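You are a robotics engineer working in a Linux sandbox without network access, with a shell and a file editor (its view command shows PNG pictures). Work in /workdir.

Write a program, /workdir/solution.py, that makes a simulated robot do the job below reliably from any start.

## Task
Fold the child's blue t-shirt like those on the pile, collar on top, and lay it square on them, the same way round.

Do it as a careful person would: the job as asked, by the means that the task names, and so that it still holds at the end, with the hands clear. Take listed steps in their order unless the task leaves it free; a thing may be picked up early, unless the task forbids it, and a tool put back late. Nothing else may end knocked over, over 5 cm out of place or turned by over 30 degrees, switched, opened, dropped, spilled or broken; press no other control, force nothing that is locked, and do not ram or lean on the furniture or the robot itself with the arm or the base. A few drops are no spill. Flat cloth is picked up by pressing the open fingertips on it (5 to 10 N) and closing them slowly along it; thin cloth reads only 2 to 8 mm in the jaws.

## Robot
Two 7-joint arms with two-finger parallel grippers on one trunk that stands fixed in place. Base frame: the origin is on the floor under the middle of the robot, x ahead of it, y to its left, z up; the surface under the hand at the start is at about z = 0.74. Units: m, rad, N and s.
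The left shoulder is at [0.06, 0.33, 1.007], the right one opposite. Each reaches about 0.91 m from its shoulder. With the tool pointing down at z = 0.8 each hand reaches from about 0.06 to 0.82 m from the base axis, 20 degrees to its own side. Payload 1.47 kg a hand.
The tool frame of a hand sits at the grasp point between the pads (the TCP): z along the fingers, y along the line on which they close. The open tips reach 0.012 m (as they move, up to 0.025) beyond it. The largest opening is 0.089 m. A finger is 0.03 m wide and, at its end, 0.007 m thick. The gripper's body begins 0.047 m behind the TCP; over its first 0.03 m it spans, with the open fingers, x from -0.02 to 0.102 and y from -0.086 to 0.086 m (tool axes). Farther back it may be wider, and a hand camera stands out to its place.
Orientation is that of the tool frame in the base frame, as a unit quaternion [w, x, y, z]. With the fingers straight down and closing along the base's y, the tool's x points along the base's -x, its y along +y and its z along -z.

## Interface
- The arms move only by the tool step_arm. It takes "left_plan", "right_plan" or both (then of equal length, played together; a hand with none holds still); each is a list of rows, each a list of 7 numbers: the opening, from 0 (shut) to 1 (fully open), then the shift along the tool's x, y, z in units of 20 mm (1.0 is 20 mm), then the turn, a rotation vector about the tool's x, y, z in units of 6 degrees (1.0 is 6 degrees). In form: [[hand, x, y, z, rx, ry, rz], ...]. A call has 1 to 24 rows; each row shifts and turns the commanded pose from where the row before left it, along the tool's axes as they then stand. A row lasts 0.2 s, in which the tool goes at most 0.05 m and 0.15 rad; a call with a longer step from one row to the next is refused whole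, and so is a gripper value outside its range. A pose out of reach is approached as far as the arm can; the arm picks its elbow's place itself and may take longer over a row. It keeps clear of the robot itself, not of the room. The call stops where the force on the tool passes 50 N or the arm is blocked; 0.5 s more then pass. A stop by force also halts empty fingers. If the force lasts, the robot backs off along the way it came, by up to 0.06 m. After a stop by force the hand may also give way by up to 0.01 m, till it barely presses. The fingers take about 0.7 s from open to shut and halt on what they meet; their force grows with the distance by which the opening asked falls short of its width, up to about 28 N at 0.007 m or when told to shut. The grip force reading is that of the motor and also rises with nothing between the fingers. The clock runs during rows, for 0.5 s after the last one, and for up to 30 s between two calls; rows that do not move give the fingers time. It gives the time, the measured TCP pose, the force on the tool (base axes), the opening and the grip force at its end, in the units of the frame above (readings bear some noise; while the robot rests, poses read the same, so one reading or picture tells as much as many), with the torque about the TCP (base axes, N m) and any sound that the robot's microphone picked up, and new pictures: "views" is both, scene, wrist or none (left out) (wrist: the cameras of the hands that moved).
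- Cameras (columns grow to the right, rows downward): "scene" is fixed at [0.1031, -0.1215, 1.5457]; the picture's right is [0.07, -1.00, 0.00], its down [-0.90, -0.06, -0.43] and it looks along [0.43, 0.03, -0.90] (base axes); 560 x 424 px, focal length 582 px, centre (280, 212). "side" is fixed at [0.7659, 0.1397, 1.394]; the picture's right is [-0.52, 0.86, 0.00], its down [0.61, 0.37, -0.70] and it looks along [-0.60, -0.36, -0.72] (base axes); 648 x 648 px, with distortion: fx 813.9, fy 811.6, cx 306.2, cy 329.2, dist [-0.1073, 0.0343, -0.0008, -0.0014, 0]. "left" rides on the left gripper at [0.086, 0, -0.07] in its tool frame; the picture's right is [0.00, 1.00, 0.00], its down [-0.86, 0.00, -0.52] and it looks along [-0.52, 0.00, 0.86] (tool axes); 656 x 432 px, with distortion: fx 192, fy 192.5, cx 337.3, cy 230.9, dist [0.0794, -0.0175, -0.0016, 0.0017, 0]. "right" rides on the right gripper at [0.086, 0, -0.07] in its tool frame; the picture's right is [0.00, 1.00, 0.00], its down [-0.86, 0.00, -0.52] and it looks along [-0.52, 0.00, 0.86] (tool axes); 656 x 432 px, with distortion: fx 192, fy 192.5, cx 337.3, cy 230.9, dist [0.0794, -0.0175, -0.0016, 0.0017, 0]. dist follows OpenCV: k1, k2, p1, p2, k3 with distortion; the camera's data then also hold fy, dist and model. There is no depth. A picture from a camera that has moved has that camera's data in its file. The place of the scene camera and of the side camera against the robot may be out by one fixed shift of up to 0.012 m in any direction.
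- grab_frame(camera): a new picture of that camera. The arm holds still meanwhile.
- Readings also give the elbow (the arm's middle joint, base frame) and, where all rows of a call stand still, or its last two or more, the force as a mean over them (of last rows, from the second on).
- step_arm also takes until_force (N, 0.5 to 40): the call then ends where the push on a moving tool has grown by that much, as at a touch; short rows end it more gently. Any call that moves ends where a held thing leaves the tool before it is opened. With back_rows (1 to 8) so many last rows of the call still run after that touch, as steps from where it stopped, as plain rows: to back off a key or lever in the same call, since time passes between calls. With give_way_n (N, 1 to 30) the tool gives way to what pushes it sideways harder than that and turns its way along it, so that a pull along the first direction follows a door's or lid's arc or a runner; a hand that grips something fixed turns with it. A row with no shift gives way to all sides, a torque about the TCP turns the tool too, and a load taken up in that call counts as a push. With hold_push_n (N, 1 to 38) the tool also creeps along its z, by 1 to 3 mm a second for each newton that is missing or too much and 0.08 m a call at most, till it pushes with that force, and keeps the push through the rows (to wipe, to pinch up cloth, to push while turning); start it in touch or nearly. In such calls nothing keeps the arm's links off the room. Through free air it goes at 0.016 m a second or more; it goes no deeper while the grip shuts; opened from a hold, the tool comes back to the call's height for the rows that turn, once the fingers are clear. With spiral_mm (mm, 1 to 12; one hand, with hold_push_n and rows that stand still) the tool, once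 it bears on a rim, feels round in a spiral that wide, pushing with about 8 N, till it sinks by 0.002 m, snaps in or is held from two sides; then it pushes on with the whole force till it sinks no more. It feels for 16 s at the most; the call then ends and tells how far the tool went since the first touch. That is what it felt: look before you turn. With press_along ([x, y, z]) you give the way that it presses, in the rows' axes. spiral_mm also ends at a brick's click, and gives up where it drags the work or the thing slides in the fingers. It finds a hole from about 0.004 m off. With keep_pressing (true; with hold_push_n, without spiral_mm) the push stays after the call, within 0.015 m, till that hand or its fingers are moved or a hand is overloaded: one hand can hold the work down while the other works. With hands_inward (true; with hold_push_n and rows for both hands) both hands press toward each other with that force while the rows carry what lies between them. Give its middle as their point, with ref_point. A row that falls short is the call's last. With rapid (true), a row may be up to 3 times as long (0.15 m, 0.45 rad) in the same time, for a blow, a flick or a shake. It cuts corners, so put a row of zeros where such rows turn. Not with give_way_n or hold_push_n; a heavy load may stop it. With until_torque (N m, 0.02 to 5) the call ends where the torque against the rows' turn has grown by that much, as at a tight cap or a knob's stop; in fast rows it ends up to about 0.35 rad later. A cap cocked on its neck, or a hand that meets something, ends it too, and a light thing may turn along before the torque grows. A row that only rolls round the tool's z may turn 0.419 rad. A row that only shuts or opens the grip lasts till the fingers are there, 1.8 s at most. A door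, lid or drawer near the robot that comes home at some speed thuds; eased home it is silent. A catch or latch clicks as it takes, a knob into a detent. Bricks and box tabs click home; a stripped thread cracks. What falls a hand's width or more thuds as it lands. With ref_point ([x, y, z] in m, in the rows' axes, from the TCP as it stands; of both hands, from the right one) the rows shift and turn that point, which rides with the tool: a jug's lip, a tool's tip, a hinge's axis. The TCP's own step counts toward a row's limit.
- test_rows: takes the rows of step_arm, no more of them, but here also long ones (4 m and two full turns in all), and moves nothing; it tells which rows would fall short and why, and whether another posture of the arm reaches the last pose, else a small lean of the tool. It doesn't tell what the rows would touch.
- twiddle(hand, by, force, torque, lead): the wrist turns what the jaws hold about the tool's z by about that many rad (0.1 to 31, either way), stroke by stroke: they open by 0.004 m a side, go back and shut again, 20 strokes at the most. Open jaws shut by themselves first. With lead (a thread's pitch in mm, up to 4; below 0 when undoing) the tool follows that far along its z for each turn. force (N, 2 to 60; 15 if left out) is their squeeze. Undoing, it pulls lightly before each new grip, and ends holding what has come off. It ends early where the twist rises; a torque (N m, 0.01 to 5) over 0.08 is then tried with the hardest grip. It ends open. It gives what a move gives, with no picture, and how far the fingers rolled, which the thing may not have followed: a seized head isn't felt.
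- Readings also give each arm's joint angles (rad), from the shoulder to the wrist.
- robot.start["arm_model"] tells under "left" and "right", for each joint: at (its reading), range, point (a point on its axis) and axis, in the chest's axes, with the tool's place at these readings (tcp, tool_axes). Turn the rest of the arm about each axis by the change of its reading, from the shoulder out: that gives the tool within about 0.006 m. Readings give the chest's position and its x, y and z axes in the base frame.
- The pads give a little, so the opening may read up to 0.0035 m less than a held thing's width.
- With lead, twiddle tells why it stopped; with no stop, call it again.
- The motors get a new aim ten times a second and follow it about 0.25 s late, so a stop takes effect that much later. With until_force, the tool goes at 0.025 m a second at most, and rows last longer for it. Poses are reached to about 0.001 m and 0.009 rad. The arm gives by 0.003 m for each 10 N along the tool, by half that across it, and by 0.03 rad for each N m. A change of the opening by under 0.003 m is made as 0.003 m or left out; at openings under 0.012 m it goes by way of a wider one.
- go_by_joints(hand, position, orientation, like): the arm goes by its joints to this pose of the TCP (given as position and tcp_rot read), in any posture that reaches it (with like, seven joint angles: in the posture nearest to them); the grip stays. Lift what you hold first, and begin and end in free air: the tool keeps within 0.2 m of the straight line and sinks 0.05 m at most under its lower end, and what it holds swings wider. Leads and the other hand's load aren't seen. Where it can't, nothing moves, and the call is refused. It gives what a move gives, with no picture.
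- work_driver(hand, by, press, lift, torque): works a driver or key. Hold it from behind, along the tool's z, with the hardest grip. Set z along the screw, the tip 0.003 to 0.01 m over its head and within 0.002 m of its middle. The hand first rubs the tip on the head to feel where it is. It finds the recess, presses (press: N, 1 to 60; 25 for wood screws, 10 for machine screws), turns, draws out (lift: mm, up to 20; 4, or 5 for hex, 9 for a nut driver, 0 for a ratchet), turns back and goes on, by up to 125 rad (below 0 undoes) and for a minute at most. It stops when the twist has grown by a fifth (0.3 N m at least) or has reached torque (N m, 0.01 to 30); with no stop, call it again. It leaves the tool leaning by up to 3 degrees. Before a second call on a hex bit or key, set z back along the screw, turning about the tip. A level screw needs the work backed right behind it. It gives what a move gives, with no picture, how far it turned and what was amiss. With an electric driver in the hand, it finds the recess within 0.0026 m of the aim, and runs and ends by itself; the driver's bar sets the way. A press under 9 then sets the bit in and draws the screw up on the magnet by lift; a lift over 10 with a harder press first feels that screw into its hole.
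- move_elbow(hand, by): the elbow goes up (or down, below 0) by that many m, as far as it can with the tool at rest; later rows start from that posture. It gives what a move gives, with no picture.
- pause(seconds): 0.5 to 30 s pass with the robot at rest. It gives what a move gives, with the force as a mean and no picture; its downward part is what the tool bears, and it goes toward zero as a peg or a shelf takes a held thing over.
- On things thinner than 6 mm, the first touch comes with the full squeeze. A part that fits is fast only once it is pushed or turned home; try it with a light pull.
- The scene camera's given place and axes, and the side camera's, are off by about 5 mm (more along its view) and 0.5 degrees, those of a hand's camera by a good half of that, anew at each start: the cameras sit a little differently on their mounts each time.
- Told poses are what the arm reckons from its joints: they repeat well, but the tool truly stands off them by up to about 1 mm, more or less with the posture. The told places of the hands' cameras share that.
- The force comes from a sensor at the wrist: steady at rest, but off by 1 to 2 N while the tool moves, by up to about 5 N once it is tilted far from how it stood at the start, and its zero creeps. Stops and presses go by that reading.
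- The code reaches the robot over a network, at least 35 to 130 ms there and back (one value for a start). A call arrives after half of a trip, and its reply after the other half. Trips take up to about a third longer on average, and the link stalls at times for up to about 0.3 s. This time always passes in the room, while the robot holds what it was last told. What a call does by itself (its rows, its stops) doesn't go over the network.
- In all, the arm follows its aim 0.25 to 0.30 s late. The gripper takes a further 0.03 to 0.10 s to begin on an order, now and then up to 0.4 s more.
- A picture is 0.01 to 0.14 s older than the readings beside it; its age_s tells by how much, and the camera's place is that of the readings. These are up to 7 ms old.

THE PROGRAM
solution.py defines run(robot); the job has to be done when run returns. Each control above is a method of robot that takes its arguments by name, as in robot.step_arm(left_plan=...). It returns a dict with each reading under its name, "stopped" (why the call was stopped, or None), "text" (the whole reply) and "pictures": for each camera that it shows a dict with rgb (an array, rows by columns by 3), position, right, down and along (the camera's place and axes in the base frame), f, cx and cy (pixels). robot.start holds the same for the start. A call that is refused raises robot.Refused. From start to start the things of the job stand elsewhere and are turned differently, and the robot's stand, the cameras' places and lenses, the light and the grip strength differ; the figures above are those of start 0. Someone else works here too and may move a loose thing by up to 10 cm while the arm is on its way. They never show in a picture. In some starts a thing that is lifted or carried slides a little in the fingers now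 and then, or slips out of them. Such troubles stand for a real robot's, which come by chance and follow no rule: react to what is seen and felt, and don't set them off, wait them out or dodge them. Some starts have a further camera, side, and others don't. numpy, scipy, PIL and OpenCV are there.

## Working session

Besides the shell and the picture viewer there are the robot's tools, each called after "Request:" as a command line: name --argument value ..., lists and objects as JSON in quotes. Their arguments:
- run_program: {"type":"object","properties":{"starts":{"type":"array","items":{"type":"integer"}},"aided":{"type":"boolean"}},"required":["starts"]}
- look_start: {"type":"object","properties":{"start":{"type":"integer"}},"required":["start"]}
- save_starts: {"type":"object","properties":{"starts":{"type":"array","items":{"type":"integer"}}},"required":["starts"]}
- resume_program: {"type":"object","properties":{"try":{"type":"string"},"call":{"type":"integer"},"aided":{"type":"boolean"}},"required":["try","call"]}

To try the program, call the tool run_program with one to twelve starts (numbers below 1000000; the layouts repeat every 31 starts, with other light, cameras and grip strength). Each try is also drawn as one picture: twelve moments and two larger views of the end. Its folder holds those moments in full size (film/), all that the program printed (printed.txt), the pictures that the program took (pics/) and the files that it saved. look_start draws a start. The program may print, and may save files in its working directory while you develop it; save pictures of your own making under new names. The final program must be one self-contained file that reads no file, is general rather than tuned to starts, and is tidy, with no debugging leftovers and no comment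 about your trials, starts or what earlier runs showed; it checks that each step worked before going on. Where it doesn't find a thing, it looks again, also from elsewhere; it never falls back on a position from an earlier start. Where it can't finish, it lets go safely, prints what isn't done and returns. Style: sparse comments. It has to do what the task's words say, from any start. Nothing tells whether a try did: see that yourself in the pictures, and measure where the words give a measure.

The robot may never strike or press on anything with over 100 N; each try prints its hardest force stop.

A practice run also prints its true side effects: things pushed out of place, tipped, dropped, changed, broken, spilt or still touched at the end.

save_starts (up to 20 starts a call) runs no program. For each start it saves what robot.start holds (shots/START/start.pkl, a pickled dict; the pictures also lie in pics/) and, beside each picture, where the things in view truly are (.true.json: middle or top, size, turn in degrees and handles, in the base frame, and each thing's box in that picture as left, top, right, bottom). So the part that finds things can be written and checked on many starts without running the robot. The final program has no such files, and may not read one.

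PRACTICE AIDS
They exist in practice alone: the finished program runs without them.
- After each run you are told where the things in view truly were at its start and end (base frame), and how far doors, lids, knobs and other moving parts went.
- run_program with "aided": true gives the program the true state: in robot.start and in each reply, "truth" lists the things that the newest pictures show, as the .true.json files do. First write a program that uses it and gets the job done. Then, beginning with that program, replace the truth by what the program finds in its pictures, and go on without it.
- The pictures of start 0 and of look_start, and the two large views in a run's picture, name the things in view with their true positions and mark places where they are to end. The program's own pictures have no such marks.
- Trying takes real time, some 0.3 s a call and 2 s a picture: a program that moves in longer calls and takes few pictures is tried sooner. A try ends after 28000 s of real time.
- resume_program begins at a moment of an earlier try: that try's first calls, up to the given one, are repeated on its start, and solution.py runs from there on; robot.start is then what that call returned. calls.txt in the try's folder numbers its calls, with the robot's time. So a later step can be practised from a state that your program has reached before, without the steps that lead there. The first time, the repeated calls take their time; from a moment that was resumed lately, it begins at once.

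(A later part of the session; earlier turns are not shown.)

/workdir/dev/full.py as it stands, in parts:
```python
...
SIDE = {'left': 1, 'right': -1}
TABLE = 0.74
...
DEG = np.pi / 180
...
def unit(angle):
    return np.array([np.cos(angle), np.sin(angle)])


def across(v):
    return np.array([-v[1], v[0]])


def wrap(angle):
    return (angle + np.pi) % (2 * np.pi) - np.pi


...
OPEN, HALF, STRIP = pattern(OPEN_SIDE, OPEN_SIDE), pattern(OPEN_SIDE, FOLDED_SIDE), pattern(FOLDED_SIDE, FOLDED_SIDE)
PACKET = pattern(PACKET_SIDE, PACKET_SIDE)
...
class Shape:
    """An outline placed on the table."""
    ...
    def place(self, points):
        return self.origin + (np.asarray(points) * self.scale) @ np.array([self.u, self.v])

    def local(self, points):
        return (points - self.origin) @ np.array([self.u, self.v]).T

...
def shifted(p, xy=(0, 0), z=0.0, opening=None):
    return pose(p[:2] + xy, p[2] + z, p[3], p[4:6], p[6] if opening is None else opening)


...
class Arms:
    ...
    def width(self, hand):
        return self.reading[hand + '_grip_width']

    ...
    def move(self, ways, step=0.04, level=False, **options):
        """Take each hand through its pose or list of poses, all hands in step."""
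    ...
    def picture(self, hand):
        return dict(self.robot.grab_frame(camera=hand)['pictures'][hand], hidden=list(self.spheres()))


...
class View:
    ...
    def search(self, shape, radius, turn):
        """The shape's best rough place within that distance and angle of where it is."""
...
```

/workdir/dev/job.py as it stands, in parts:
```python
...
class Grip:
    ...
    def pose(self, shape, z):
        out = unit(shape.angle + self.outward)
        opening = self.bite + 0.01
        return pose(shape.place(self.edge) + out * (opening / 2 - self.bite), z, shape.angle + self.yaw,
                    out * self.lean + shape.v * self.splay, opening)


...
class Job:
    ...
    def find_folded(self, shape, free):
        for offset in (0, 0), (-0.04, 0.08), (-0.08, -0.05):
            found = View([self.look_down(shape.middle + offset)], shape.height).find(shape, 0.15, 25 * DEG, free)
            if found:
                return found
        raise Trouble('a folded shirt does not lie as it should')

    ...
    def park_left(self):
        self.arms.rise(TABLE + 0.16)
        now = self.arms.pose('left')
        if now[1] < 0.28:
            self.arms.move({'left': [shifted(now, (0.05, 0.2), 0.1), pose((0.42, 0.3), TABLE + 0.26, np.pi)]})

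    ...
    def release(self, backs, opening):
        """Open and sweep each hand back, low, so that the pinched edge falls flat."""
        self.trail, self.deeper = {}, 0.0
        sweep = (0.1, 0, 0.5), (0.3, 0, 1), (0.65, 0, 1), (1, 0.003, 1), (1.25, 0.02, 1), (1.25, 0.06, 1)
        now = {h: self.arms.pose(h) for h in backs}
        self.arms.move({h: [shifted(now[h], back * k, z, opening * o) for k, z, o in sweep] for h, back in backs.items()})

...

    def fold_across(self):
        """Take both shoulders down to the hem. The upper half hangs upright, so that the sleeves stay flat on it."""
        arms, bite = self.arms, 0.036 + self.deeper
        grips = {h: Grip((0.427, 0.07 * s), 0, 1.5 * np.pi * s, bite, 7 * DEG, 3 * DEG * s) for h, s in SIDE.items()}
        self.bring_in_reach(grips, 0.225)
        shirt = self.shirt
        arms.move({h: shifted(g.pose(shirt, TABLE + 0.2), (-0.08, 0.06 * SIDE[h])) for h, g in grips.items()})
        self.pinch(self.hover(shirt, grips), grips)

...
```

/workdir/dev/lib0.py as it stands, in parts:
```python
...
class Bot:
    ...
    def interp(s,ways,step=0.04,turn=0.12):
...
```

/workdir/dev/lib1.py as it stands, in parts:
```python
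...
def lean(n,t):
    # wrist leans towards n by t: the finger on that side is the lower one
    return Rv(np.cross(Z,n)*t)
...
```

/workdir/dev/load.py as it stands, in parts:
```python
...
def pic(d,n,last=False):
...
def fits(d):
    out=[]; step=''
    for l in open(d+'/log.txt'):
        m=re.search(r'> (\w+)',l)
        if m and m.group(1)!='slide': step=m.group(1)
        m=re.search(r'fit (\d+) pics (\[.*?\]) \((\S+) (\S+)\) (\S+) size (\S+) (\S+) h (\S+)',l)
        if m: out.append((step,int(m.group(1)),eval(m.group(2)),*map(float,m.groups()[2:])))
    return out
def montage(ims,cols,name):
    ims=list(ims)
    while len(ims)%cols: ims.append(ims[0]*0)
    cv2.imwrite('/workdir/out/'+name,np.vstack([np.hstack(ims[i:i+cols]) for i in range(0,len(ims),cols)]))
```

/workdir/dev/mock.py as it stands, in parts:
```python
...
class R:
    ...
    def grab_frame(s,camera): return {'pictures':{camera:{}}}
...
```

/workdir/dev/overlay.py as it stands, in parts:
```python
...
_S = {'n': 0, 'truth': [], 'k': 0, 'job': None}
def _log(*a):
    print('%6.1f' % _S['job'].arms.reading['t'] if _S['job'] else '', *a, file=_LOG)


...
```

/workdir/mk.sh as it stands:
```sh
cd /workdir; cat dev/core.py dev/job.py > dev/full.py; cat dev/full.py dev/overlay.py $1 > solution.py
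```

View /workdir/out/a.png

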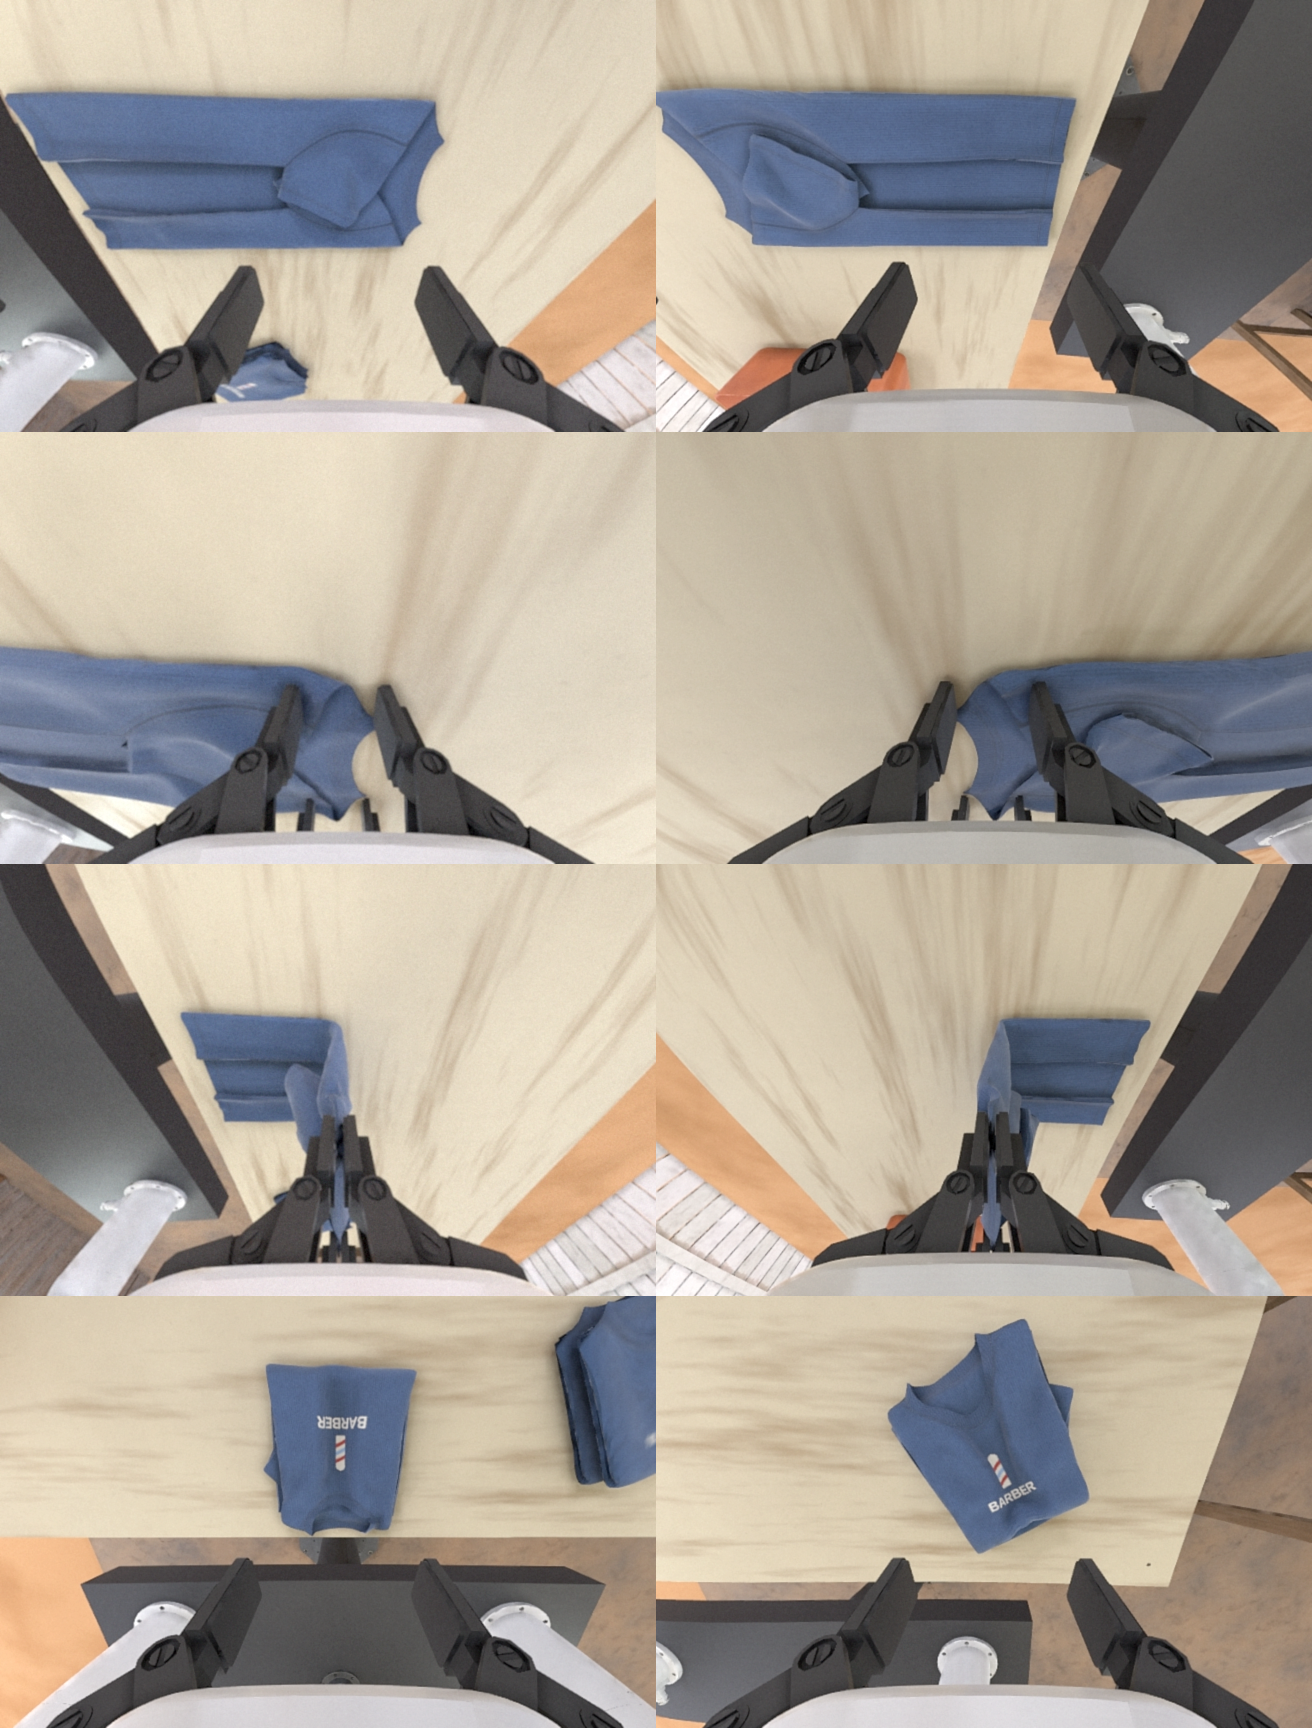

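```bash
cd /workdir/dev; cat > e19.py <<'E'
from load import *
# where the sleeve ends lie in the strip and in the packet
for d in sum([sorted(glob.glob(f'/workdir/runs/{r}*')) for r in sys.argv[1:]],[]):
    L=open(d+'/log.txt').read().split('\n')
    def T(l):
        own=np.array(eval(re.search(r'own (\[\[.*?\]\])',l).group(1))); cor=np.array(eval(re.search(r'cor (\[\[.*?\]\])',l).group(1))); neck=np.array(eval(re.search(r'neck (\[.*?\])',l).group(1)))
        return own,cor,neck,float(re.search(r'top (\S+)',l).group(1))
    def sh(l):
        m=re.search(r'\((\S+) (\S+)\) (\S+) size (\S+) (\S+)',l); return [float(x) for x in m.groups()]
    try:
        ip=[i for i,l in enumerate(L) if '  packet (' in l][0]
        own,cor,neck,top=T(L[ip+1]); x,y,a,l_,w=sh(L[ip]); u=S.unit(a*S.DEG); v=S.across(u)
        P=lambda p:np.round(1000*np.array([(p-[x,y])@u,-(p-[x,y])@v])).astype(int).tolist()
        s='packet L %s R %s top %.3f W %.0f'%(P(own[2]),P(own[3]),top,w*1000)
        ss=[i for i,l in enumerate(L) if '  shirt (' in l]
        if ss:
            own,cor,neck,top=T(L[ss[-1]+1]); x,y,a,l_,w=sh(L[ss[-1]]); u=S.unit(a*S.DEG); v=S.across(u)
            P=lambda p:np.round(1000*np.array([(p-[x,y])@u,(p-[x,y])@v])).astype(int).tolist()
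            s='strip L %s R %s top %.3f  '%(P(own[2]),P(own[3]),top)+s
        print(d.split('/')[-1],s)
    except Exception as e: print(d.split('/')[-1],'-')
E
python e19.py 057 056 043 04[0-2]
```

```text
057_start100 strip L [345, -52] R [333, 40] top 0.763  packet L [16, -13] R [9, 45] top 0.771 W 189
057_start108 strip L [338, -50] R [333, 35] top 0.764  packet L [22, -51] R [17, 39] top 0.775 W 198
057_start68 strip L [341, -55] R [330, 51] top 0.763  packet L [21, -54] R [13, 48] top 0.773 W 191
057_start84 strip L [337, -50] R [332, 45] top 0.762  packet L [16, 104] R [13, -81] top 0.777 W 187
057_start85 strip L [341, -45] R [337, 39] top 0.761  packet L [23, -18] R [5, 33] top 0.774 W 195
057_start86 strip L [341, -42] R [331, 44] top 0.762  packet L [34, -37] R [21, 52] top 0.775 W 194
057_start88 strip L [341, -55] R [338, 43] top 0.761  packet L [31, -38] R [18, 43] top 0.771 W 186
057_start89 strip L [340, -51] R [338, 44] top 0.764  packet L [17, -49] R [15, 48] top 0.771 W 186
057_start90 strip L [344, -49] R [338, 47] top 0.766  packet L [25, -41] R [18, 47] top 0.773 W 185
057_start91 strip L [347, -46] R [337, 46] top 0.760  packet L [43, -1] R [2, 19] top 0.772 W 188
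057_start92 strip L [340, -53] R [334, 42] top 0.762  packet L [22, -47] R [15, 45] top 0.771 W 188
057_start93 strip L [345, -46] R [337, 45] top 0.761  packet L [31, -34] R [10, 45] top 0.771 W 189
056_start100 strip L [348, -50] R [334, 48] top 0.763  packet L [28, -16] R [6, 50] top 0.774 W 183
056_start101 strip L [341, -56] R [334, 48] top 0.761  packet L [31, -38] R [21, 47] top 0.776 W 184
056_start108 strip L [344, -51] R [329, 45] top 0.760  packet L [33, -16] R [15, 49] top 0.775 W 191
056_start111 strip L [341, -59] R [340, 39] top 0.761  packet L [34, -49] R [24, 47] top 0.777 W 180
056_start62 strip L [343, -46] R [338, 49] top 0.761  packet L [30, -38] R [13, 43] top 0.778 W 188
056_start68 -
056_start77 strip L [347, -50] R [341, 46] top 0.762  packet L [35, 62] R [30, -40] top 0.775 W 181
056_start78 strip L [348, -44] R [334, 42] top 0.765  packet L [32, -30] R [12, 39] top 0.772 W 191
056_start79 strip L [341, -56] R [331, 53] top 0.762  packet L [28, 26] R [17, 49] top 0.773 W 185
056_start80 strip L [340, -59] R [334, 45] top 0.763  packet L [31, -37] R [23, 49] top 0.775 W 188
056_start81 strip L [339, -53] R [334, 47] top 0.765  packet L [28, -34] R [15, 50] top 0.773 W 183
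056_start82 strip L [345, -45] R [336, 49] top 0.763  packet L [39, -30] R [24, 50] top 0.771 W 186
043_start55 strip L [348, -44] R [342, 46] top 0.762  packet L [31, -25] R [20, 49] top 0.771 W 190
043_start57 strip L [352, -48] R [337, 53] top 0.761  packet L [26, -34] R [8, 49] top 0.773 W 186
043_start58 strip L [342, -50] R [343, 36] top 0.762  packet L [33, -33] R [9, 36] top 0.774 W 186
043_start60 strip L [349, -46] R [340, 50] top 0.761  packet L [22, -19] R [17, 51] top 0.771 W 189
043_start62 strip L [341, -46] R [335, 43] top 0.762  packet L [24, -21] R [-2, 35] top 0.774 W 196
043_start64 strip L [341, -48] R [334, 45] top 0.764  packet L [25, -37] R [10, 38] top 0.773 W 193
043_start65 strip L [344, -46] R [341, 38] top 0.765  packet L [47, -10] R [7, 34] top 0.774 W 192
043_start69 strip L [350, -39] R [346, 46] top 0.763  packet L [32, -29] R [8, -23] top 0.777 W 188
043_start71 strip L [347, -45] R [335, 51] top 0.761  packet L [26, -33] R [11, 49] top 0.776 W 187
043_start75 strip L [345, -44] R [342, 48] top 0.766  packet L [20, -15] R [19, 51] top 0.771 W 192
043_start83 strip L [345, -45] R [336, 38] top 0.771  packet L [8, -27] R [2, 27] top 0.775 W 190
043_start87 strip L [345, -42] R [344, 44] top 0.764  packet L [37, -34] R [25, 47] top 0.773 W 190
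040_start60 -
041_start60 -
042_start60 -
```

```bash
cd /workdir/dev; cat t1.py; cat t.py; cat res.sh; cat ../runs/057_start84/calls.txt | head -5; python - <<'E'
from load import *
ims=[]
for d in sorted(glob.glob('/workdir/runs/05[67]_*')):
    F=[f for f in fits(d) if f[0]=='fold_across' and len(f[2])==2]
    if not F: continue
    try: a,b=[pic(d,n)['rgb'][...,::-1] for n in F[-1][2]]
    except KeyError: continue
    im=np.hstack([a[130:330,240:380],b[120:320,290:430]]); im=np.uint8(255*(im/255.)**0.65).copy()
    cv2.putText(im,d.split('/')[-1].replace('start',''),(3,16),0,0.5,(0,0,255),2); ims.append(im)
montage(ims,5,'m.png')
E
```

```text
def setup(robot, pile, packet):
    j = Job(robot); _S['job'] = j
    j.pile = Shape(PACKET, np.array(pile[:2]), pile[2] * DEG, np.array([0.218 / 0.22, 1]), 0.769)
    j.packet = Shape(PACKET, np.array(packet[:2]), packet[2] * DEG, np.ones(2), 0.755)
    return j

def snap(j, *cams):
    for c in cams:
        j.arms.picture(c) if c in SIDE else j.arms.robot.grab_frame(camera=c)

def state(j, tag=''):
    j.arms.picture('right')
    for t in _S['truth']:
        if 'neck' in t:
            L = lambda p: np.round(j.pile.local(np.array(p)[..., :2]) * 1000).astype(int).tolist()
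            c = np.array(t['corners']); c = c[np.argsort(j.pile.local(c[:, :2])[:, 0])]
            _log('  ST', tag, 'hand', L(j.arms.pose('right')), 'w %.4f' % j.arms.width('right'), 'centre', L(t['centre']), 'neck', L(t['neck']), int((t['neck'][2] - TABLE) * 1000), 'hem', L(t['own_corners'][:2]), 'cor', L(c))

COURSE = [(0.25, 0.03, 20), (0.2, 0.06, 25), (0.15, 0.075, 30), (0.1, 0.075, 30), (0.05, 0.06, 30), (0.007, 0.04, 30), (-0.01, 0.02, 30), (0, 0.015, 30)]

def pull(j, dv=0.0, bite=0.031, course=COURSE, steps=True, du=0.005):
    arms, pile = j.arms, j.pile
    packet = j.find_folded(j.packet, 5); state(j, 'staged')
    grip = Grip((-0.11, dv), np.pi, -1.5 * np.pi, bite, 10 * DEG)
    packet = j.hover(packet, {'right': grip}, 0.09)['right']
    j.pinch({'right': packet}, {'right': grip}); state(j, 'pinched')
    u, v = packet.local(arms.pose('right')[:2])
    end = pile.origin + (u + du) * pile.u + v * pile.v
    way = [pose(end + u * pile.u, pile.height + 0.013 + z, pile.angle + grip.yaw, -lean * DEG * pile.u, 0) for u, z, lean in course]
    for p in (way if steps else [way]):
        arms.move({'right': p}, 0.025); state(j)
    p = arms.pose('right')
    arms.move({'right': [shifted(p, -pile.u * back, z, opening) for back, z, opening in
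                         ((0.004, 0, 0.022), (0.012, 0, 0.04), (0.024, 0.01, 0.04), (0.036, 0.03, 0.04), (0.04, 0.09, 0.04))]})
    j.overhang(); state(j, 'end')

S60 = (0.455, -0.367, 3), (0.72, -0.355, 3)
S57 = (0.381, -0.264, 5), (0.65, -0.24, 5)
S62 = (0.36, -0.483, -10), (0.625, -0.53, -10)
S55 = (0.405, -0.435, 29), (0.64, -0.305, 29)

def held(j, course=COURSE, steps=False, step=0.025, end=(-0.071, -0.001)):
    arms, pile = j.arms, j.pile
    arms.opening['right'] = 0
    end = pile.origin + end[0] * pile.u + end[1] * pile.v
    way = [pose(end + u * pile.u, pile.height + 0.013 + z, pile.angle - 1.5 * np.pi, -lean * DEG * pile.u, 0) for u, z, lean in course]
    for p in (way if steps else [way]):
        arms.move({'right': p}, step); state(j)

def steer(j, course, end=(-0.071, -0.001)):
    arms, pile = j.arms, j.pile
    arms.opening['right'] = 0
    end = pile.origin + end[0] * pile.u + end[1] * pile.v
    for u, z, lean, v, yaw, roll in course:
        arms.move({'right': pose(end + u * pile.u + v * pile.v, pile.height + 0.013 + z, pile.angle - 1.5 * np.pi + yaw * DEG, -lean * DEG * pile.u + roll * DEG * pile.v, 0)}, 0.025); state(j)

REL = ((0.004, 0, 0.022), (0.012, 0, 0.04), (0.024, 0.01, 0.04), (0.036, 0.03, 0.04), (0.04, 0.09, 0.04))
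def pull2(j, bite=0.031, lean=10, force=6, course=COURSE, du=0.004, rel=REL, rows=8, dv=0.0, extra=0.01, trace=False, frac=(1, 1, 1, 1, 1), fixed=None):
    arms, pile = j.arms, j.pile
    packet = j.find_folded(j.packet, 5)
    grip = Grip((-0.11, dv), np.pi, -1.5 * np.pi, bite, lean * DEG)
    packet = j.hover(packet, {'right': grip}, 0.09)['right']
    arms.move({'right': grip.pose(packet, TABLE + 0.011)}, step=0.03)
    arms.press(['right'], force)
    p = arms.pose('right'); inward = packet.u * (p[6] - 0.004) / 2
    arms.move({'right': [shifted(p, inward * k, opening=p[6] * (1 - k)) for k in np.minimum(np.arange(1, rows + 2) / rows, 1)]}, hold_push_n=force)
    u, v = packet.local(arms.pose('right')[:2])
    end = pile.origin + (u + du) * pile.u + v * pile.v
    way = lambda pts, st: [pose(end + u * pile.u, pile.height + 0.013 + z, pile.angle + grip.yaw + st, -l * DEG * pile.u, 0) for u, z, l in pts]
    arms.move({'right': way([c for c in course if c[0] >= 0.15], 0)}, 0.025)
    st = j.steering(packet)
    st = st if fixed is None else fixed * DEG
    w = [way([c], st * f)[0] for c, f in zip([c for c in course if c[0] < 0.15], frac)]
    for p in (w if trace else [w]):
        arms.move({'right': p}, 0.025)
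        if trace: state(j)
    p = arms.pose('right')
    arms.move({'right': [shifted(p, -pile.u * back, z, opening) for back, z, opening in rel]})
    j.overhang(); state(j, 'end')
    _log('   top', [t['top_z'] for t in _S['truth'] if 'neck' in t])

S87 = (0.385, -0.538, -7), (0.655, -0.57, -7)
S64 = (0.496, -0.427, 34), (0.72, -0.275, 34)
S69 = (0.376, -0.437, -20), (0.63, -0.53, -20)
S76 = (0.407, -0.443, -7.3), (0.665, -0.477, -8)
S111 = (0.344, -0.430, 3.6), (0.621, -0.415, 4)
S110 = (0.414, -0.395, 2.2), (0.686, -0.389, 2)
def trial(robot):
    pull2(setup(robot, *S110), bite=0.036, force=9.5, du=0.000, fixed=0, trace=True)
for r in "$@"; do d=$(ls -d /workdir/runs/$r*); echo "$r $(grep -h -E 'steer|ST end|  top|!!' $d/log.txt | cut -c8- | sed 's/pic [0-9]* //; s/hand [^w]*w 0.0... //' | tr '\n' ' ' | tr -s ' ') $(grep ' call ' $d/log.txt | tail -3 | sed -E 's/.* w 0.00([0-9]+).*/\1/' | tr '\n' '>') $(grep ' P \[' $d/log.txt | tail -1 | cut -c12-)"; done
1 5.4 s step_arm
2 6.6 s step_arm
3 6.7 s grab_frame
4 6.8 s grab_frame
5 8.8 s step_arm
```

View /workdir/out/m.png

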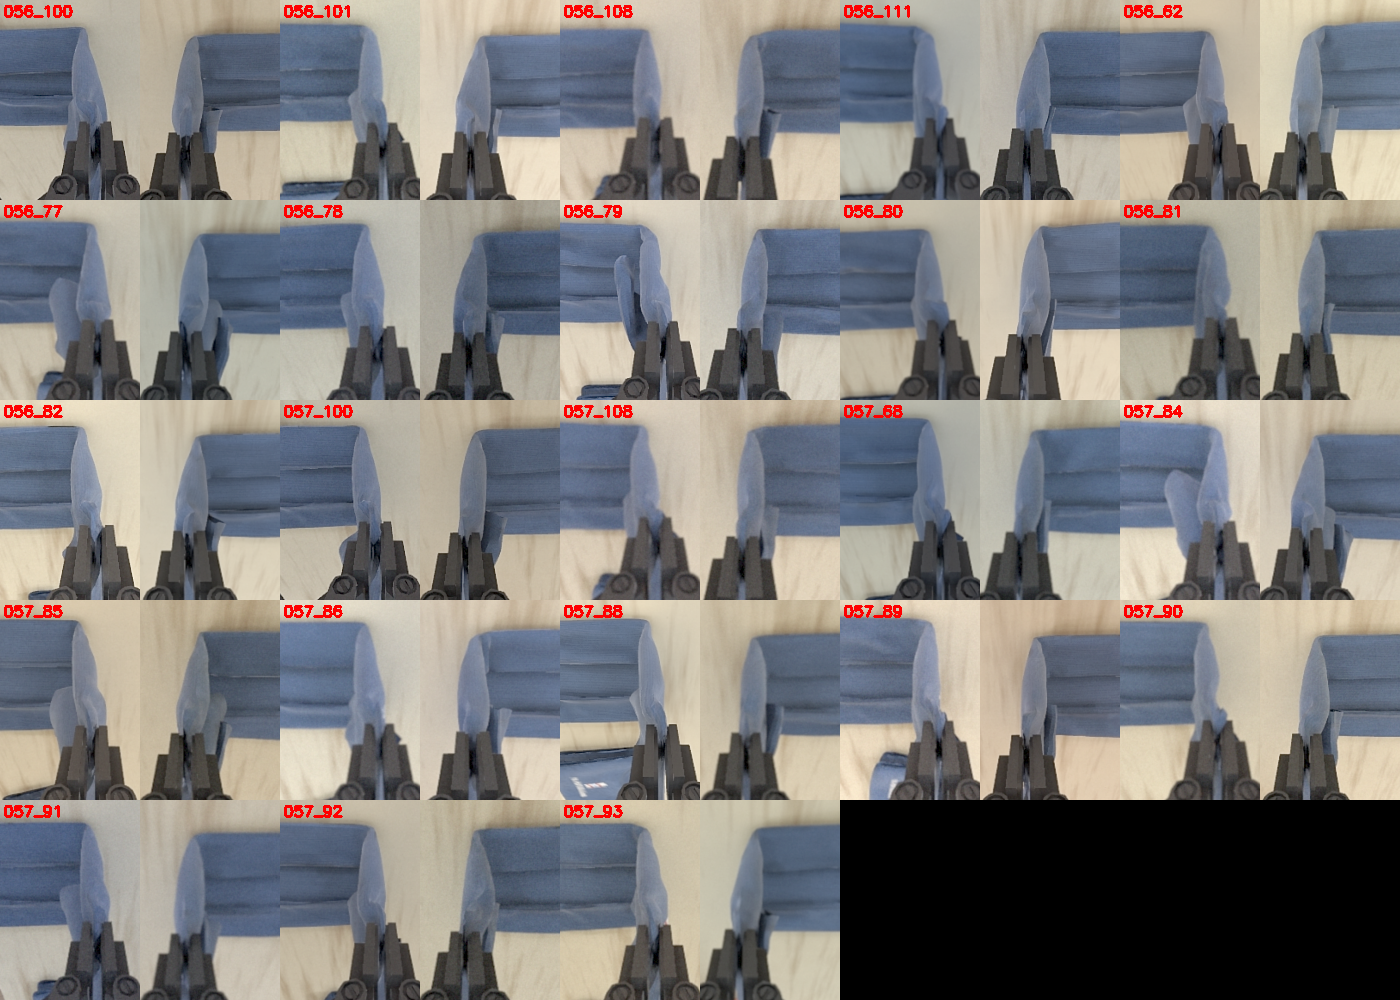

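```bash
cd /workdir/dev; cat > t2.py <<'E'
def across_setup(robot):
    j = Job(robot); _S['job'] = j
    a = j.arms
    a.opening = {h: 0 for h in SIDE}
    l, r = a.pose('left'), a.pose('right')
    angle = (wrap(l[3] - 1.5 * np.pi) + wrap(r[3] + 1.5 * np.pi)) / 2
    j.shirt = Shape(STRIP, (l[:2] + r[:2]) / 2 - 0.393 * unit(angle), angle, np.ones(2), 0.742)
    return j

def sleeves(j, shirt, tag='', cams=('left',)):
    for c in cams:
        if c in SIDE: j.arms.picture(c)
        else:
            try: _S['truth'] = j.arms.robot.grab_frame(camera=c).get('truth', [])
            except j.arms.robot.Refused: pass
    for t in _S['truth']:
        if 'neck' in t:
            L = lambda p: np.round(np.r_[shirt.local(np.array(p[:2])), p[2] - TABLE] * 1000).astype(int).tolist()
            _log('  SL', tag, 'hand', L(j.arms.pose('left')), 'L', L(t['own_corners'][2]), 'R', L(t['own_corners'][3]), 'neck', L(t['neck']), 'top', t['top_z'], 'w', j.arms.width('left'), j.arms.width('right'))

def across2(robot, stretch=0.003, yaw=lambda k: 0, lean=lambda k: 7 - 17 * k, splay=lambda k: 3, trace=False, power=1.7, height=0.93, slack=lambda k: 0, du=lambda k: 0.028 * k, step=0.045):
    j = across_setup(robot); arms, shirt = j.arms, j.shirt
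    if trace: sleeves(j, shirt, 'pinched', ('side', 'left', 'right'))
    draw = max(0.03, 0.30 - shirt.origin[0]) * shirt.u
    drawn = {h: shifted(arms.pose(h), draw + stretch * s * shirt.v, 0.015) for h, s in SIDE.items()}
    arms.move({h: [shifted(arms.pose(h), z=0.015), p] for h, p in drawn.items()})
    shirt = replace(shirt, origin=shirt.origin + draw)
    if trace: sleeves(j, shirt, 'drawn', ('side', 'left', 'right'))
    crease = 0.406 - 0.218

    def arch(h, k):
        u, v = shirt.local(drawn[h][:2]); S = SIDE[h]
        c, s = np.cos(k * np.pi), abs(np.sin(k * np.pi))
        return pose(shirt.origin + (crease + (u - crease) * c * abs(c) ** (power - 1) + du(k)) * shirt.u + (v - S * slack(k)) * shirt.v,
                    drawn[h][2] + height * (u - crease) * s ** power - 0.003 * k, shirt.angle + 1.5 * np.pi * S + S * yaw(k) * DEG,
                    shirt.v * S * splay(k) * DEG + shirt.u * lean(k) * DEG, 0)
    for ks in ([[k] for k in range(1, 15)] if trace else [range(1, 8), range(8, 15)]):
        arms.move({h: [arch(h, k / 14) for k in ks] for h in SIDE}, step)
        sleeves(j, shirt, ks[-1], ('side', 'left', 'right') if trace or ks[-1] == 7 else ('left',))
    j.release({h: -(0.036 + 0.007) * shirt.u for h in SIDE}, 0.027)
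    j.park_left()
    packet = Shape(PACKET, shirt.place((0.08, 0)), shirt.angle + np.pi, np.ones(2), TABLE + 0.015)
    packet = j.find_folded(packet, 5)
    sleeves(j, shirt, 'end', ())
E
cat > t.py <<'E'
def trial(robot):
    across2(robot, trace=True)
E
cd ..; sh mk.sh "dev/t2.py dev/t.py"; for r in 056_start77 056_start79 057_start85 057_start91 052_start100; do echo $r; grep -A22 'fold_across' runs/$r/log.txt | grep -B3 -A2 'w 0.00' | head -0; python - <<E
import re
L=open('runs/$r/log.txt').read().split('\n'); i=[i for i,l in enumerate(L) if '> fold_across' in l][0]
l=[l for l in L[i:] if ' call ' in l and 'w 0.00' in l][0]; t=l.split()[0]; print(l[:170])
print([c for c in open('runs/$r/calls.txt') if c.split()[1]==t])
E
done
```

```text
056_start77
  92.8       call 64 l tip [0.625, 0.072, 0.745] F [1.7, -0.1, 5.6] w 0.0073 j3 0.4 r tip [0.627, -0.061, 0.744] F [1.8, 0.5, 5.7] w 0.0067 j3 0.2 
['67 92.8 s step_arm\n']
056_start79
 100.7       call 64 l tip [0.626, 0.068, 0.744] F [1.4, -0.6, 5.2] w 0.0076 j3 0.4 r tip [0.626, -0.06, 0.745] F [1.7, -0.1, 5.1] w 0.0076 j3 0.2 
['67 100.7 s step_arm\n']
057_start85
 100.7       call 64 l tip [0.62, 0.064, 0.744] F [1.4, -0.7, 5.8] w 0.0064 j3 0.4 r tip [0.627, -0.07, 0.744] F [1.3, 0.4, 4.9] w 0.0064 j3 0.2 
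['68 100.7 s step_arm\n']
057_start91
  92.5       call 64 l tip [0.621, 0.065, 0.744] F [0.0, -0.3, 6.8] w 0.0047 j3 0.4 r tip [0.628, -0.064, 0.744] F [1.2, 0.1, 5.8] w 0.0040 j3 0.3 
['67 92.5 s step_arm\n']
052_start100
  82.2       call 55 l tip [0.647, 0.121, 0.744] F [1.6, -1.6, 5.2] w 0.0059 j3 0.4 r tip [0.633, -0.017, 0.744] F [1.5, 0.1, 5.7] w 0.0036 j3 0.3 
['59 82.2 s step_arm\n']
```

Request:
resume_program --try "057_start84" --call 69 --aided true

```text
start 84: the program ran to its end; ended at 129 s after 68 calls; force stops 0; side effects: none; picture: runs/058_start84/film.png
truly, at the start (base frame, m): small blue t-shirt middle [0.511, 0.091, 0.742], its own corners (two of the hem, then the upper outer ends) [[0.299, -0.1, 0.742], [0.263, 0.231, 0.742], [0.598, 0.354, 0.743], [0.653, -0.148, 0.743]], the middle of its top edge [0.713, 0.113, 0.742], 100% lying open; folded blue t-shirt middle [0.463, -0.385, 0.771], turned -60.0 degrees; folded blue t-shirt middle [0.469, -0.38, 0.75], turned -62.0 degrees
truly, at the end (base frame, m): small blue t-shirt middle [0.391, 0.005, 0.753], its own corners (two of the hem, then the upper outer ends) [[0.297, -0.026, 0.752], [0.303, 0.052, 0.75], [0.358, 0.068, 0.749], [0.371, -0.048, 0.748]], the middle of its top edge [0.277, -0.006, 0.742], 28% lying open
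```

```bash
cd /workdir; grep -E 'SL|packet' runs/058_start84/log.txt | cut -c8-; ls runs/058_start84/pics | grep side.png | tr '\n' ' '; python - <<'E'
import cv2,numpy as np,glob
fs=sorted(glob.glob('runs/058_start84/pics/*side.png'))[-16:]
ims=[cv2.imread(f) for f in fs]
print(len(ims))
ims=[np.uint8(255*(i/255.)**0.75)[60:460,60:460] for i in ims]
cv2.imwrite('out/a.png',np.vstack([np.hstack(ims[i:i+4]) for i in range(0,16,4)]))
E
```

```text
  SL pinched hand [393, 69, 5] L [346, -49, 12] R [340, 46, 12] neck [404, -4, 6] top 0.762 w 0.0064 0.006
  SL drawn hand [391, 72, 14] L [342, -49, 11] R [337, 47, 12] neck [398, -4, 14] top 0.769 w 0.0048 0.0052
  SL 1 hand [386, 73, 34] L [343, -49, 13] R [339, 47, 14] neck [393, -4, 34] top 0.789 w 0.0048 0.0052
  SL 2 hand [363, 72, 62] L [335, -49, 29] R [331, 47, 26] neck [372, -5, 66] top 0.822 w 0.0048 0.0052
  SL 3 hand [330, 71, 108] L [298, -49, 62] R [305, 47, 56] neck [337, -4, 106] top 0.862 w 0.0048 0.0052
  SL 4 hand [287, 72, 144] L [260, -45, 89] R [270, 48, 88] neck [294, -5, 144] top 0.898 w 0.0048 0.0052
  SL 5 hand [248, 72, 179] L [221, -41, 116] R [234, 49, 121] neck [255, -5, 178] top 0.933 w 0.0048 0.0052
  SL 6 hand [216, 71, 201] L [172, -22, 126] R [199, 33, 124] neck [223, -5, 200] top 0.956 w 0.0048 0.0052
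  SL 7 hand [202, 72, 209] L [149, -10, 130] R [167, 16, 122] neck [209, -4, 209] top 0.963 w 0.0048 0.0052
  SL 8 hand [188, 72, 201] L [125, 1, 120] R [138, 2, 112] neck [195, -4, 201] top 0.955 w 0.0048 0.0052
  SL 9 hand [158, 72, 178] L [76, 51, 94] R [91, -38, 83] neck [163, -5, 177] top 0.932 w 0.0048 0.0052
  SL 10 hand [117, 72, 143] L [61, 55, 45] R [77, -42, 37] neck [123, -5, 143] top 0.898 w 0.0048 0.0052
  SL 11 hand [74, 72, 103] L [60, 61, 16] R [73, -47, 16] neck [81, -5, 103] top 0.857 w 0.0048 0.0048
  SL 12 hand [40, 73, 63] L [59, 66, 8] R [74, -50, 8] neck [47, -4, 64] top 0.817 w 0.0048 0.0052
  SL 13 hand [18, 71, 32] L [58, 67, 9] R [72, -50, 7] neck [26, -5, 34] top 0.786 w 0.0048 0.0052
  SL 14 hand [11, 72, 17] L [56, 67, 10] R [70, -50, 7] neck [20, -4, 22] top 0.774 w 0.0048 0.0052
  packet (0.387 0.008) 179.8 size 0.222 0.190 h 0.755
  SL end hand [123, 298, 261] L [58, 67, 9] R [71, -50, 8] neck [-23, -7, 2] top 0.774 w 0.0888 0.0888
086_side.png 091_side.png 095_side.png 099_side.png 103_side.png 107_side.png 112_side.png 116_side.png 120_side.png 124_side.png 129_side.png 133_side.png 137_side.png 141_side.png 145_side.png 149_side.png 16
```

View /workdir/out/a.png

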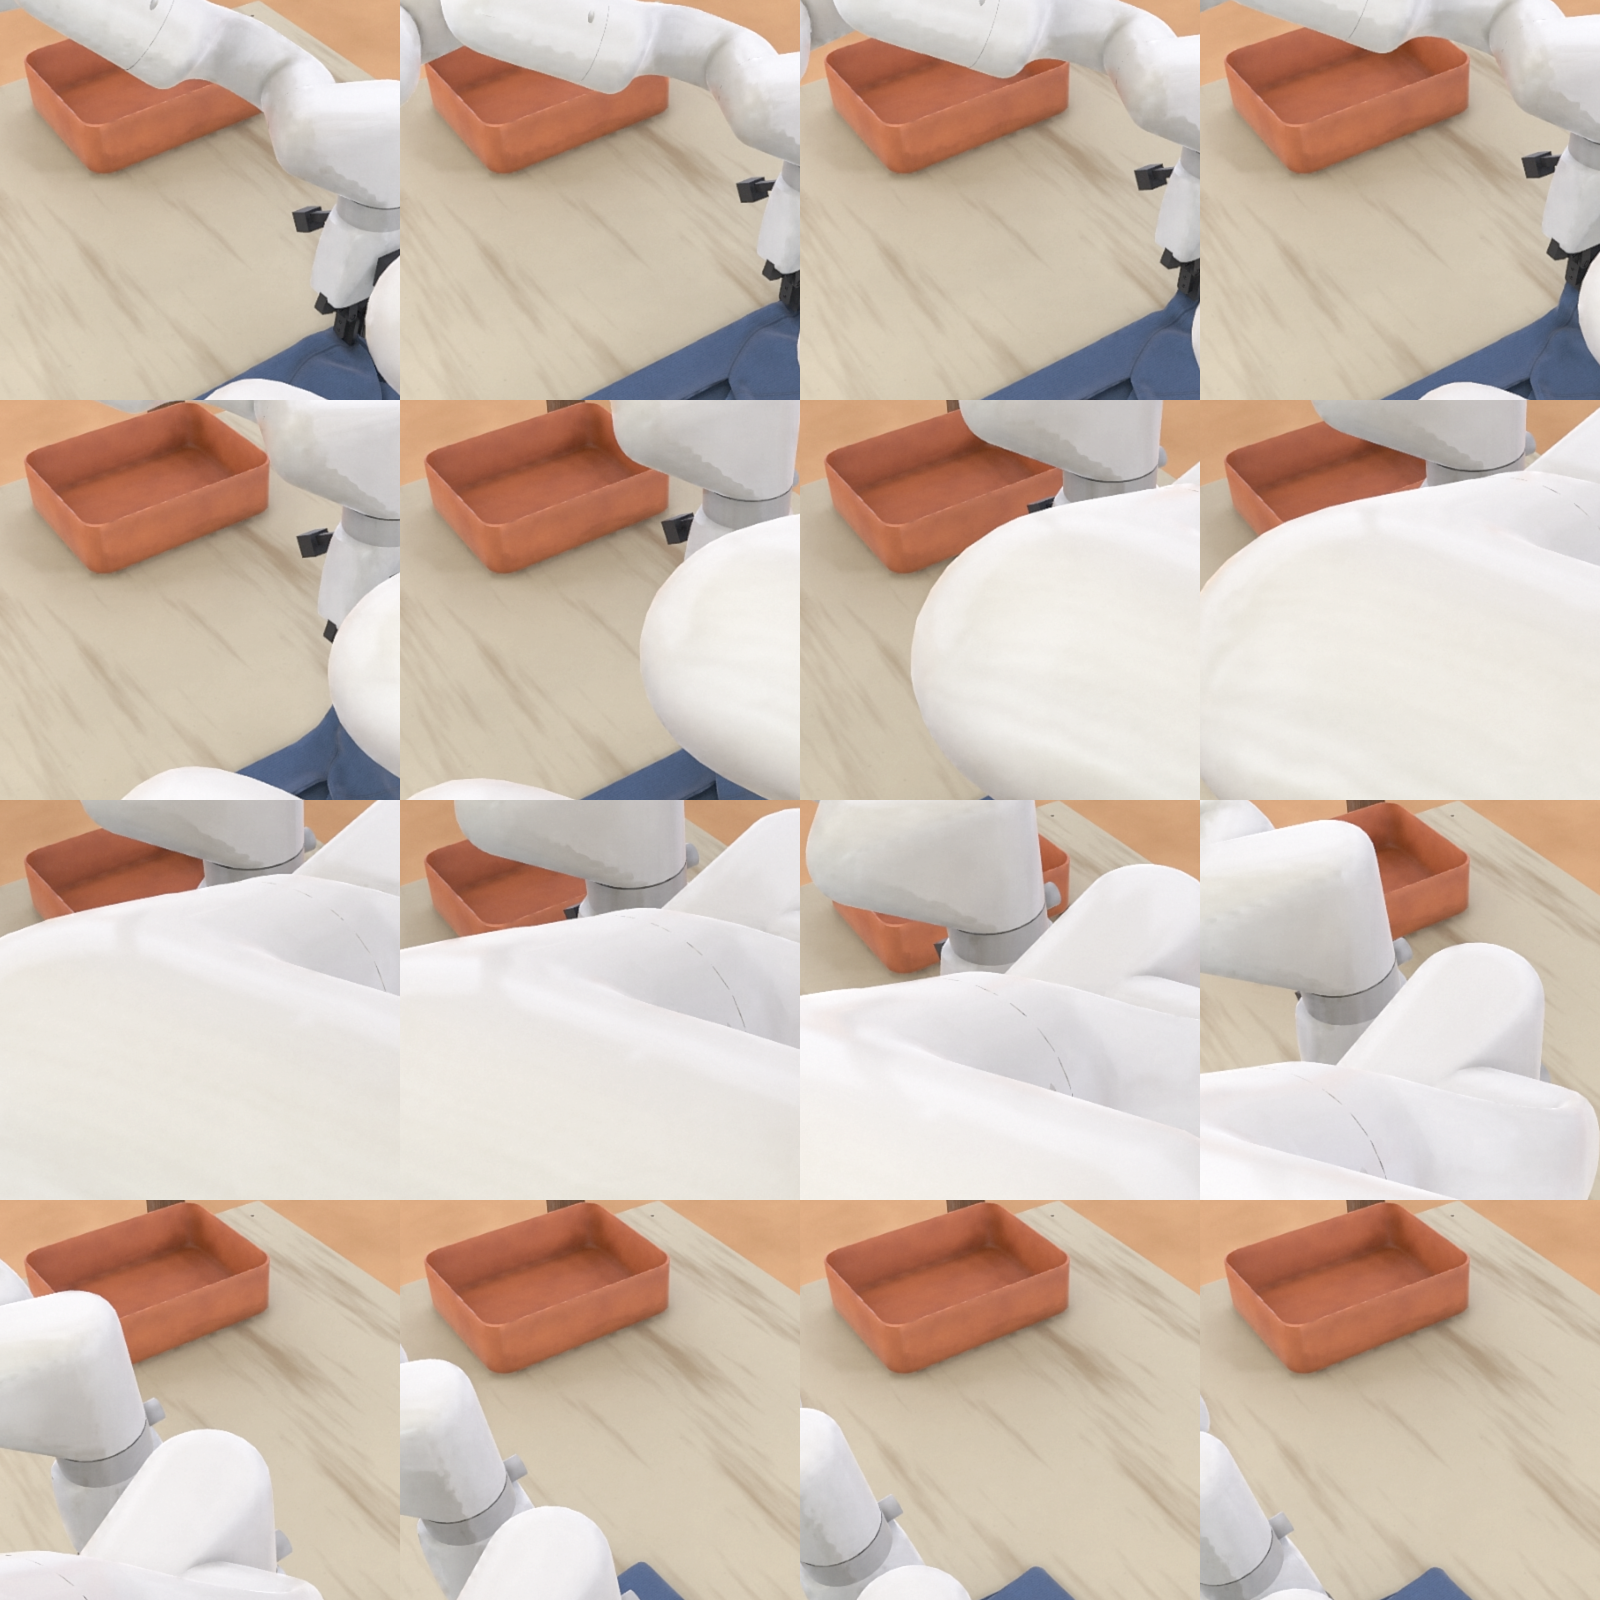

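```bash
cd /workdir; cat > dev/t.py <<'E'
def trial(robot):
    across2(robot, yaw=lambda k: 20 * np.interp(k, [0.1, 0.35, 0.75, 0.95], [0, 1, 1, 0]))
E
sh mk.sh "dev/t2.py dev/t.py"; cat > dev/sl.sh <<'E'
for r in "$@"; do for d in /workdir/runs/$r*; do echo ${d##*/}; grep -h -E 'SL|packet \(|!!|Error|Trouble' $d/log.txt | cut -c8-; done; done
E
```

```text
(no output)
```

Request:
resume_program --try "057_start84" --call 69 --aided true

```text
start 84: the program ran to its end; ended at 117 s after 12 calls; force stops 0; side effects: none; picture: runs/059_start84/film.png
truly, at the start (base frame, m): small blue t-shirt middle [0.511, 0.091, 0.742], its own corners (two of the hem, then the upper outer ends) [[0.299, -0.1, 0.742], [0.263, 0.231, 0.742], [0.598, 0.354, 0.743], [0.653, -0.148, 0.743]], the middle of its top edge [0.713, 0.113, 0.742], 100% lying open; folded blue t-shirt middle [0.463, -0.385, 0.771], turned -60.0 degrees; folded blue t-shirt middle [0.469, -0.38, 0.75], turned -62.0 degrees
truly, at the end (base frame, m): small blue t-shirt middle [0.389, 0.002, 0.754], its own corners (two of the hem, then the upper outer ends) [[0.298, -0.029, 0.755], [0.3, 0.046, 0.75], [0.357, 0.064, 0.748], [0.373, -0.073, 0.748]], the middle of its top edge [0.274, -0.005, 0.744], 29% lying open
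```

```bash
cd /workdir; sh dev/sl.sh 059; cat > dev/t.py <<'E'
def trial(robot):
    across2(robot, lean=lambda k: np.interp(k, [0, 0.35, 0.7, 1], [7, 30, 25, -10]))
E
sh mk.sh "dev/t2.py dev/t.py"
```

```text
059_start84
  SL 7 hand [200, 73, 207] L [179, -14, 124] R [202, 44, 147] neck [215, -5, 207] top 0.962 w 0.0044 0.0036
  SL 14 hand [12, 71, 18] L [57, 63, 7] R [73, -75, 8] neck [20, -5, 22] top 0.777 w 0.0048 0.0036
  packet (0.384 0.005) 179.4 size 0.222 0.187 h 0.755
  SL end hand [122, 298, 260] L [57, 63, 8] R [73, -75, 8] neck [-26, -6, 4] top 0.779 w 0.0888 0.0888
```

Request:
resume_program --try "057_start84" --call 69 --aided true

```text
start 84: the program ran to its end; ended at 117 s after 12 calls; force stops 0; side effects: none; picture: runs/060_start84/film.png
truly, at the start (base frame, m): small blue t-shirt middle [0.511, 0.091, 0.742], its own corners (two of the hem, then the upper outer ends) [[0.299, -0.1, 0.742], [0.263, 0.231, 0.742], [0.598, 0.354, 0.743], [0.653, -0.148, 0.743]], the middle of its top edge [0.713, 0.113, 0.742], 100% lying open; folded blue t-shirt middle [0.463, -0.385, 0.771], turned -60.0 degrees; folded blue t-shirt middle [0.469, -0.38, 0.75], turned -62.0 degrees
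truly, at the end (base frame, m): small blue t-shirt middle [0.39, 0.003, 0.752], its own corners (two of the hem, then the upper outer ends) [[0.299, -0.029, 0.755], [0.301, 0.047, 0.749], [0.355, -0.044, 0.754], [0.358, 0.049, 0.757]], the middle of its top edge [0.275, -0.005, 0.743], 29% lying open
```

```bash
cd /workdir; sh dev/sl.sh 060; cat > dev/t.py <<'E'
def trial(robot):
    across2(robot, stretch=-0.003)
E
sh mk.sh "dev/t2.py dev/t.py"
```

```text
060_start84
  SL 7 hand [200, 74, 207] L [180, -48, 156] R [183, 47, 152] neck [207, -3, 204] top 0.96 w 0.0044 0.0036
  SL 14 hand [12, 72, 17] L [54, -45, 12] R [57, 48, 15] neck [21, -5, 21] top 0.775 w 0.0048 0.0036
  packet (0.386 0.006) 180.3 size 0.224 0.188 h 0.755
  SL end hand [122, 298, 261] L [55, -45, 14] R [58, 48, 17] neck [-25, -6, 3] top 0.776 w 0.0888 0.0888
```

Request:
resume_program --try "057_start84" --call 69 --aided true

```text
start 84: the program ran to its end; ended at 119 s after 12 calls; force stops 0; side effects: none; picture: runs/061_start84/film.png
truly, at the start (base frame, m): small blue t-shirt middle [0.511, 0.091, 0.742], its own corners (two of the hem, then the upper outer ends) [[0.299, -0.1, 0.742], [0.263, 0.231, 0.742], [0.598, 0.354, 0.743], [0.653, -0.148, 0.743]], the middle of its top edge [0.713, 0.113, 0.742], 100% lying open; folded blue t-shirt middle [0.463, -0.385, 0.771], turned -60.0 degrees; folded blue t-shirt middle [0.469, -0.38, 0.75], turned -62.0 degrees
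truly, at the end (base frame, m): small blue t-shirt middle [0.388, 0.003, 0.752], its own corners (two of the hem, then the upper outer ends) [[0.296, -0.029, 0.755], [0.299, 0.049, 0.75], [0.349, -0.032, 0.756], [0.362, 0.047, 0.756]], the middle of its top edge [0.273, -0.005, 0.743], 29% lying open
```

```bash
cd /workdir; sh dev/sl.sh 061
```

```text
061_start84
  SL 7 hand [201, 66, 208] L [181, -39, 138] R [196, 46, 149] neck [213, -2, 208] top 0.963 w 0.0048 0.004
  SL 14 hand [12, 66, 18] L [48, -32, 16] R [61, 46, 13] neck [23, -3, 24] top 0.775 w 0.0048 0.004
  packet (0.384 0.006) 178.6 size 0.223 0.188 h 0.755
  SL end hand [122, 298, 261] L [49, -33, 16] R [62, 45, 16] neck [-27, -6, 3] top 0.775 w 0.0884 0.0888
```

```bash
cd /workdir; cat > dev/t.py <<'E'
def trial(robot):
    across2(robot, stretch=0.0, lean=lambda k: np.interp(k, [0, 0.35, 0.7, 1], [7, 25, 22, -10]))
E
sh mk.sh "dev/t2.py dev/t.py"
```

```text
(no output)
```

Request:
resume_program --try "056_start77" --call 67 --aided true

```text
start 77: the program ran to its end; ended at 112 s after 12 calls; force stops 0; side effects: none; picture: runs/062_start77/film.png
truly, at the start (base frame, m): small blue t-shirt middle [0.503, 0.084, 0.742], its own corners (two of the hem, then the upper outer ends) [[0.285, -0.099, 0.742], [0.259, 0.233, 0.742], [0.598, 0.345, 0.743], [0.637, -0.158, 0.743]], the middle of its top edge [0.705, 0.1, 0.742], 100% lying open; folded blue t-shirt middle [0.454, -0.351, 0.771], turned -100.0 degrees; folded blue t-shirt middle [0.464, -0.354, 0.75], turned -102.0 degrees
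truly, at the end (base frame, m): small blue t-shirt middle [0.393, 0.003, 0.752], its own corners (two of the hem, then the upper outer ends) [[0.296, -0.028, 0.756], [0.301, 0.041, 0.75], [0.36, -0.043, 0.751], [0.369, 0.05, 0.757]], the middle of its top edge [0.279, -0.007, 0.746], 29% lying open; folded blue t-shirt middle [0.454, -0.351, 0.771], turned -100.0 degrees; folded blue t-shirt middle [0.464, -0.354, 0.75], turned -102.0 degrees
```

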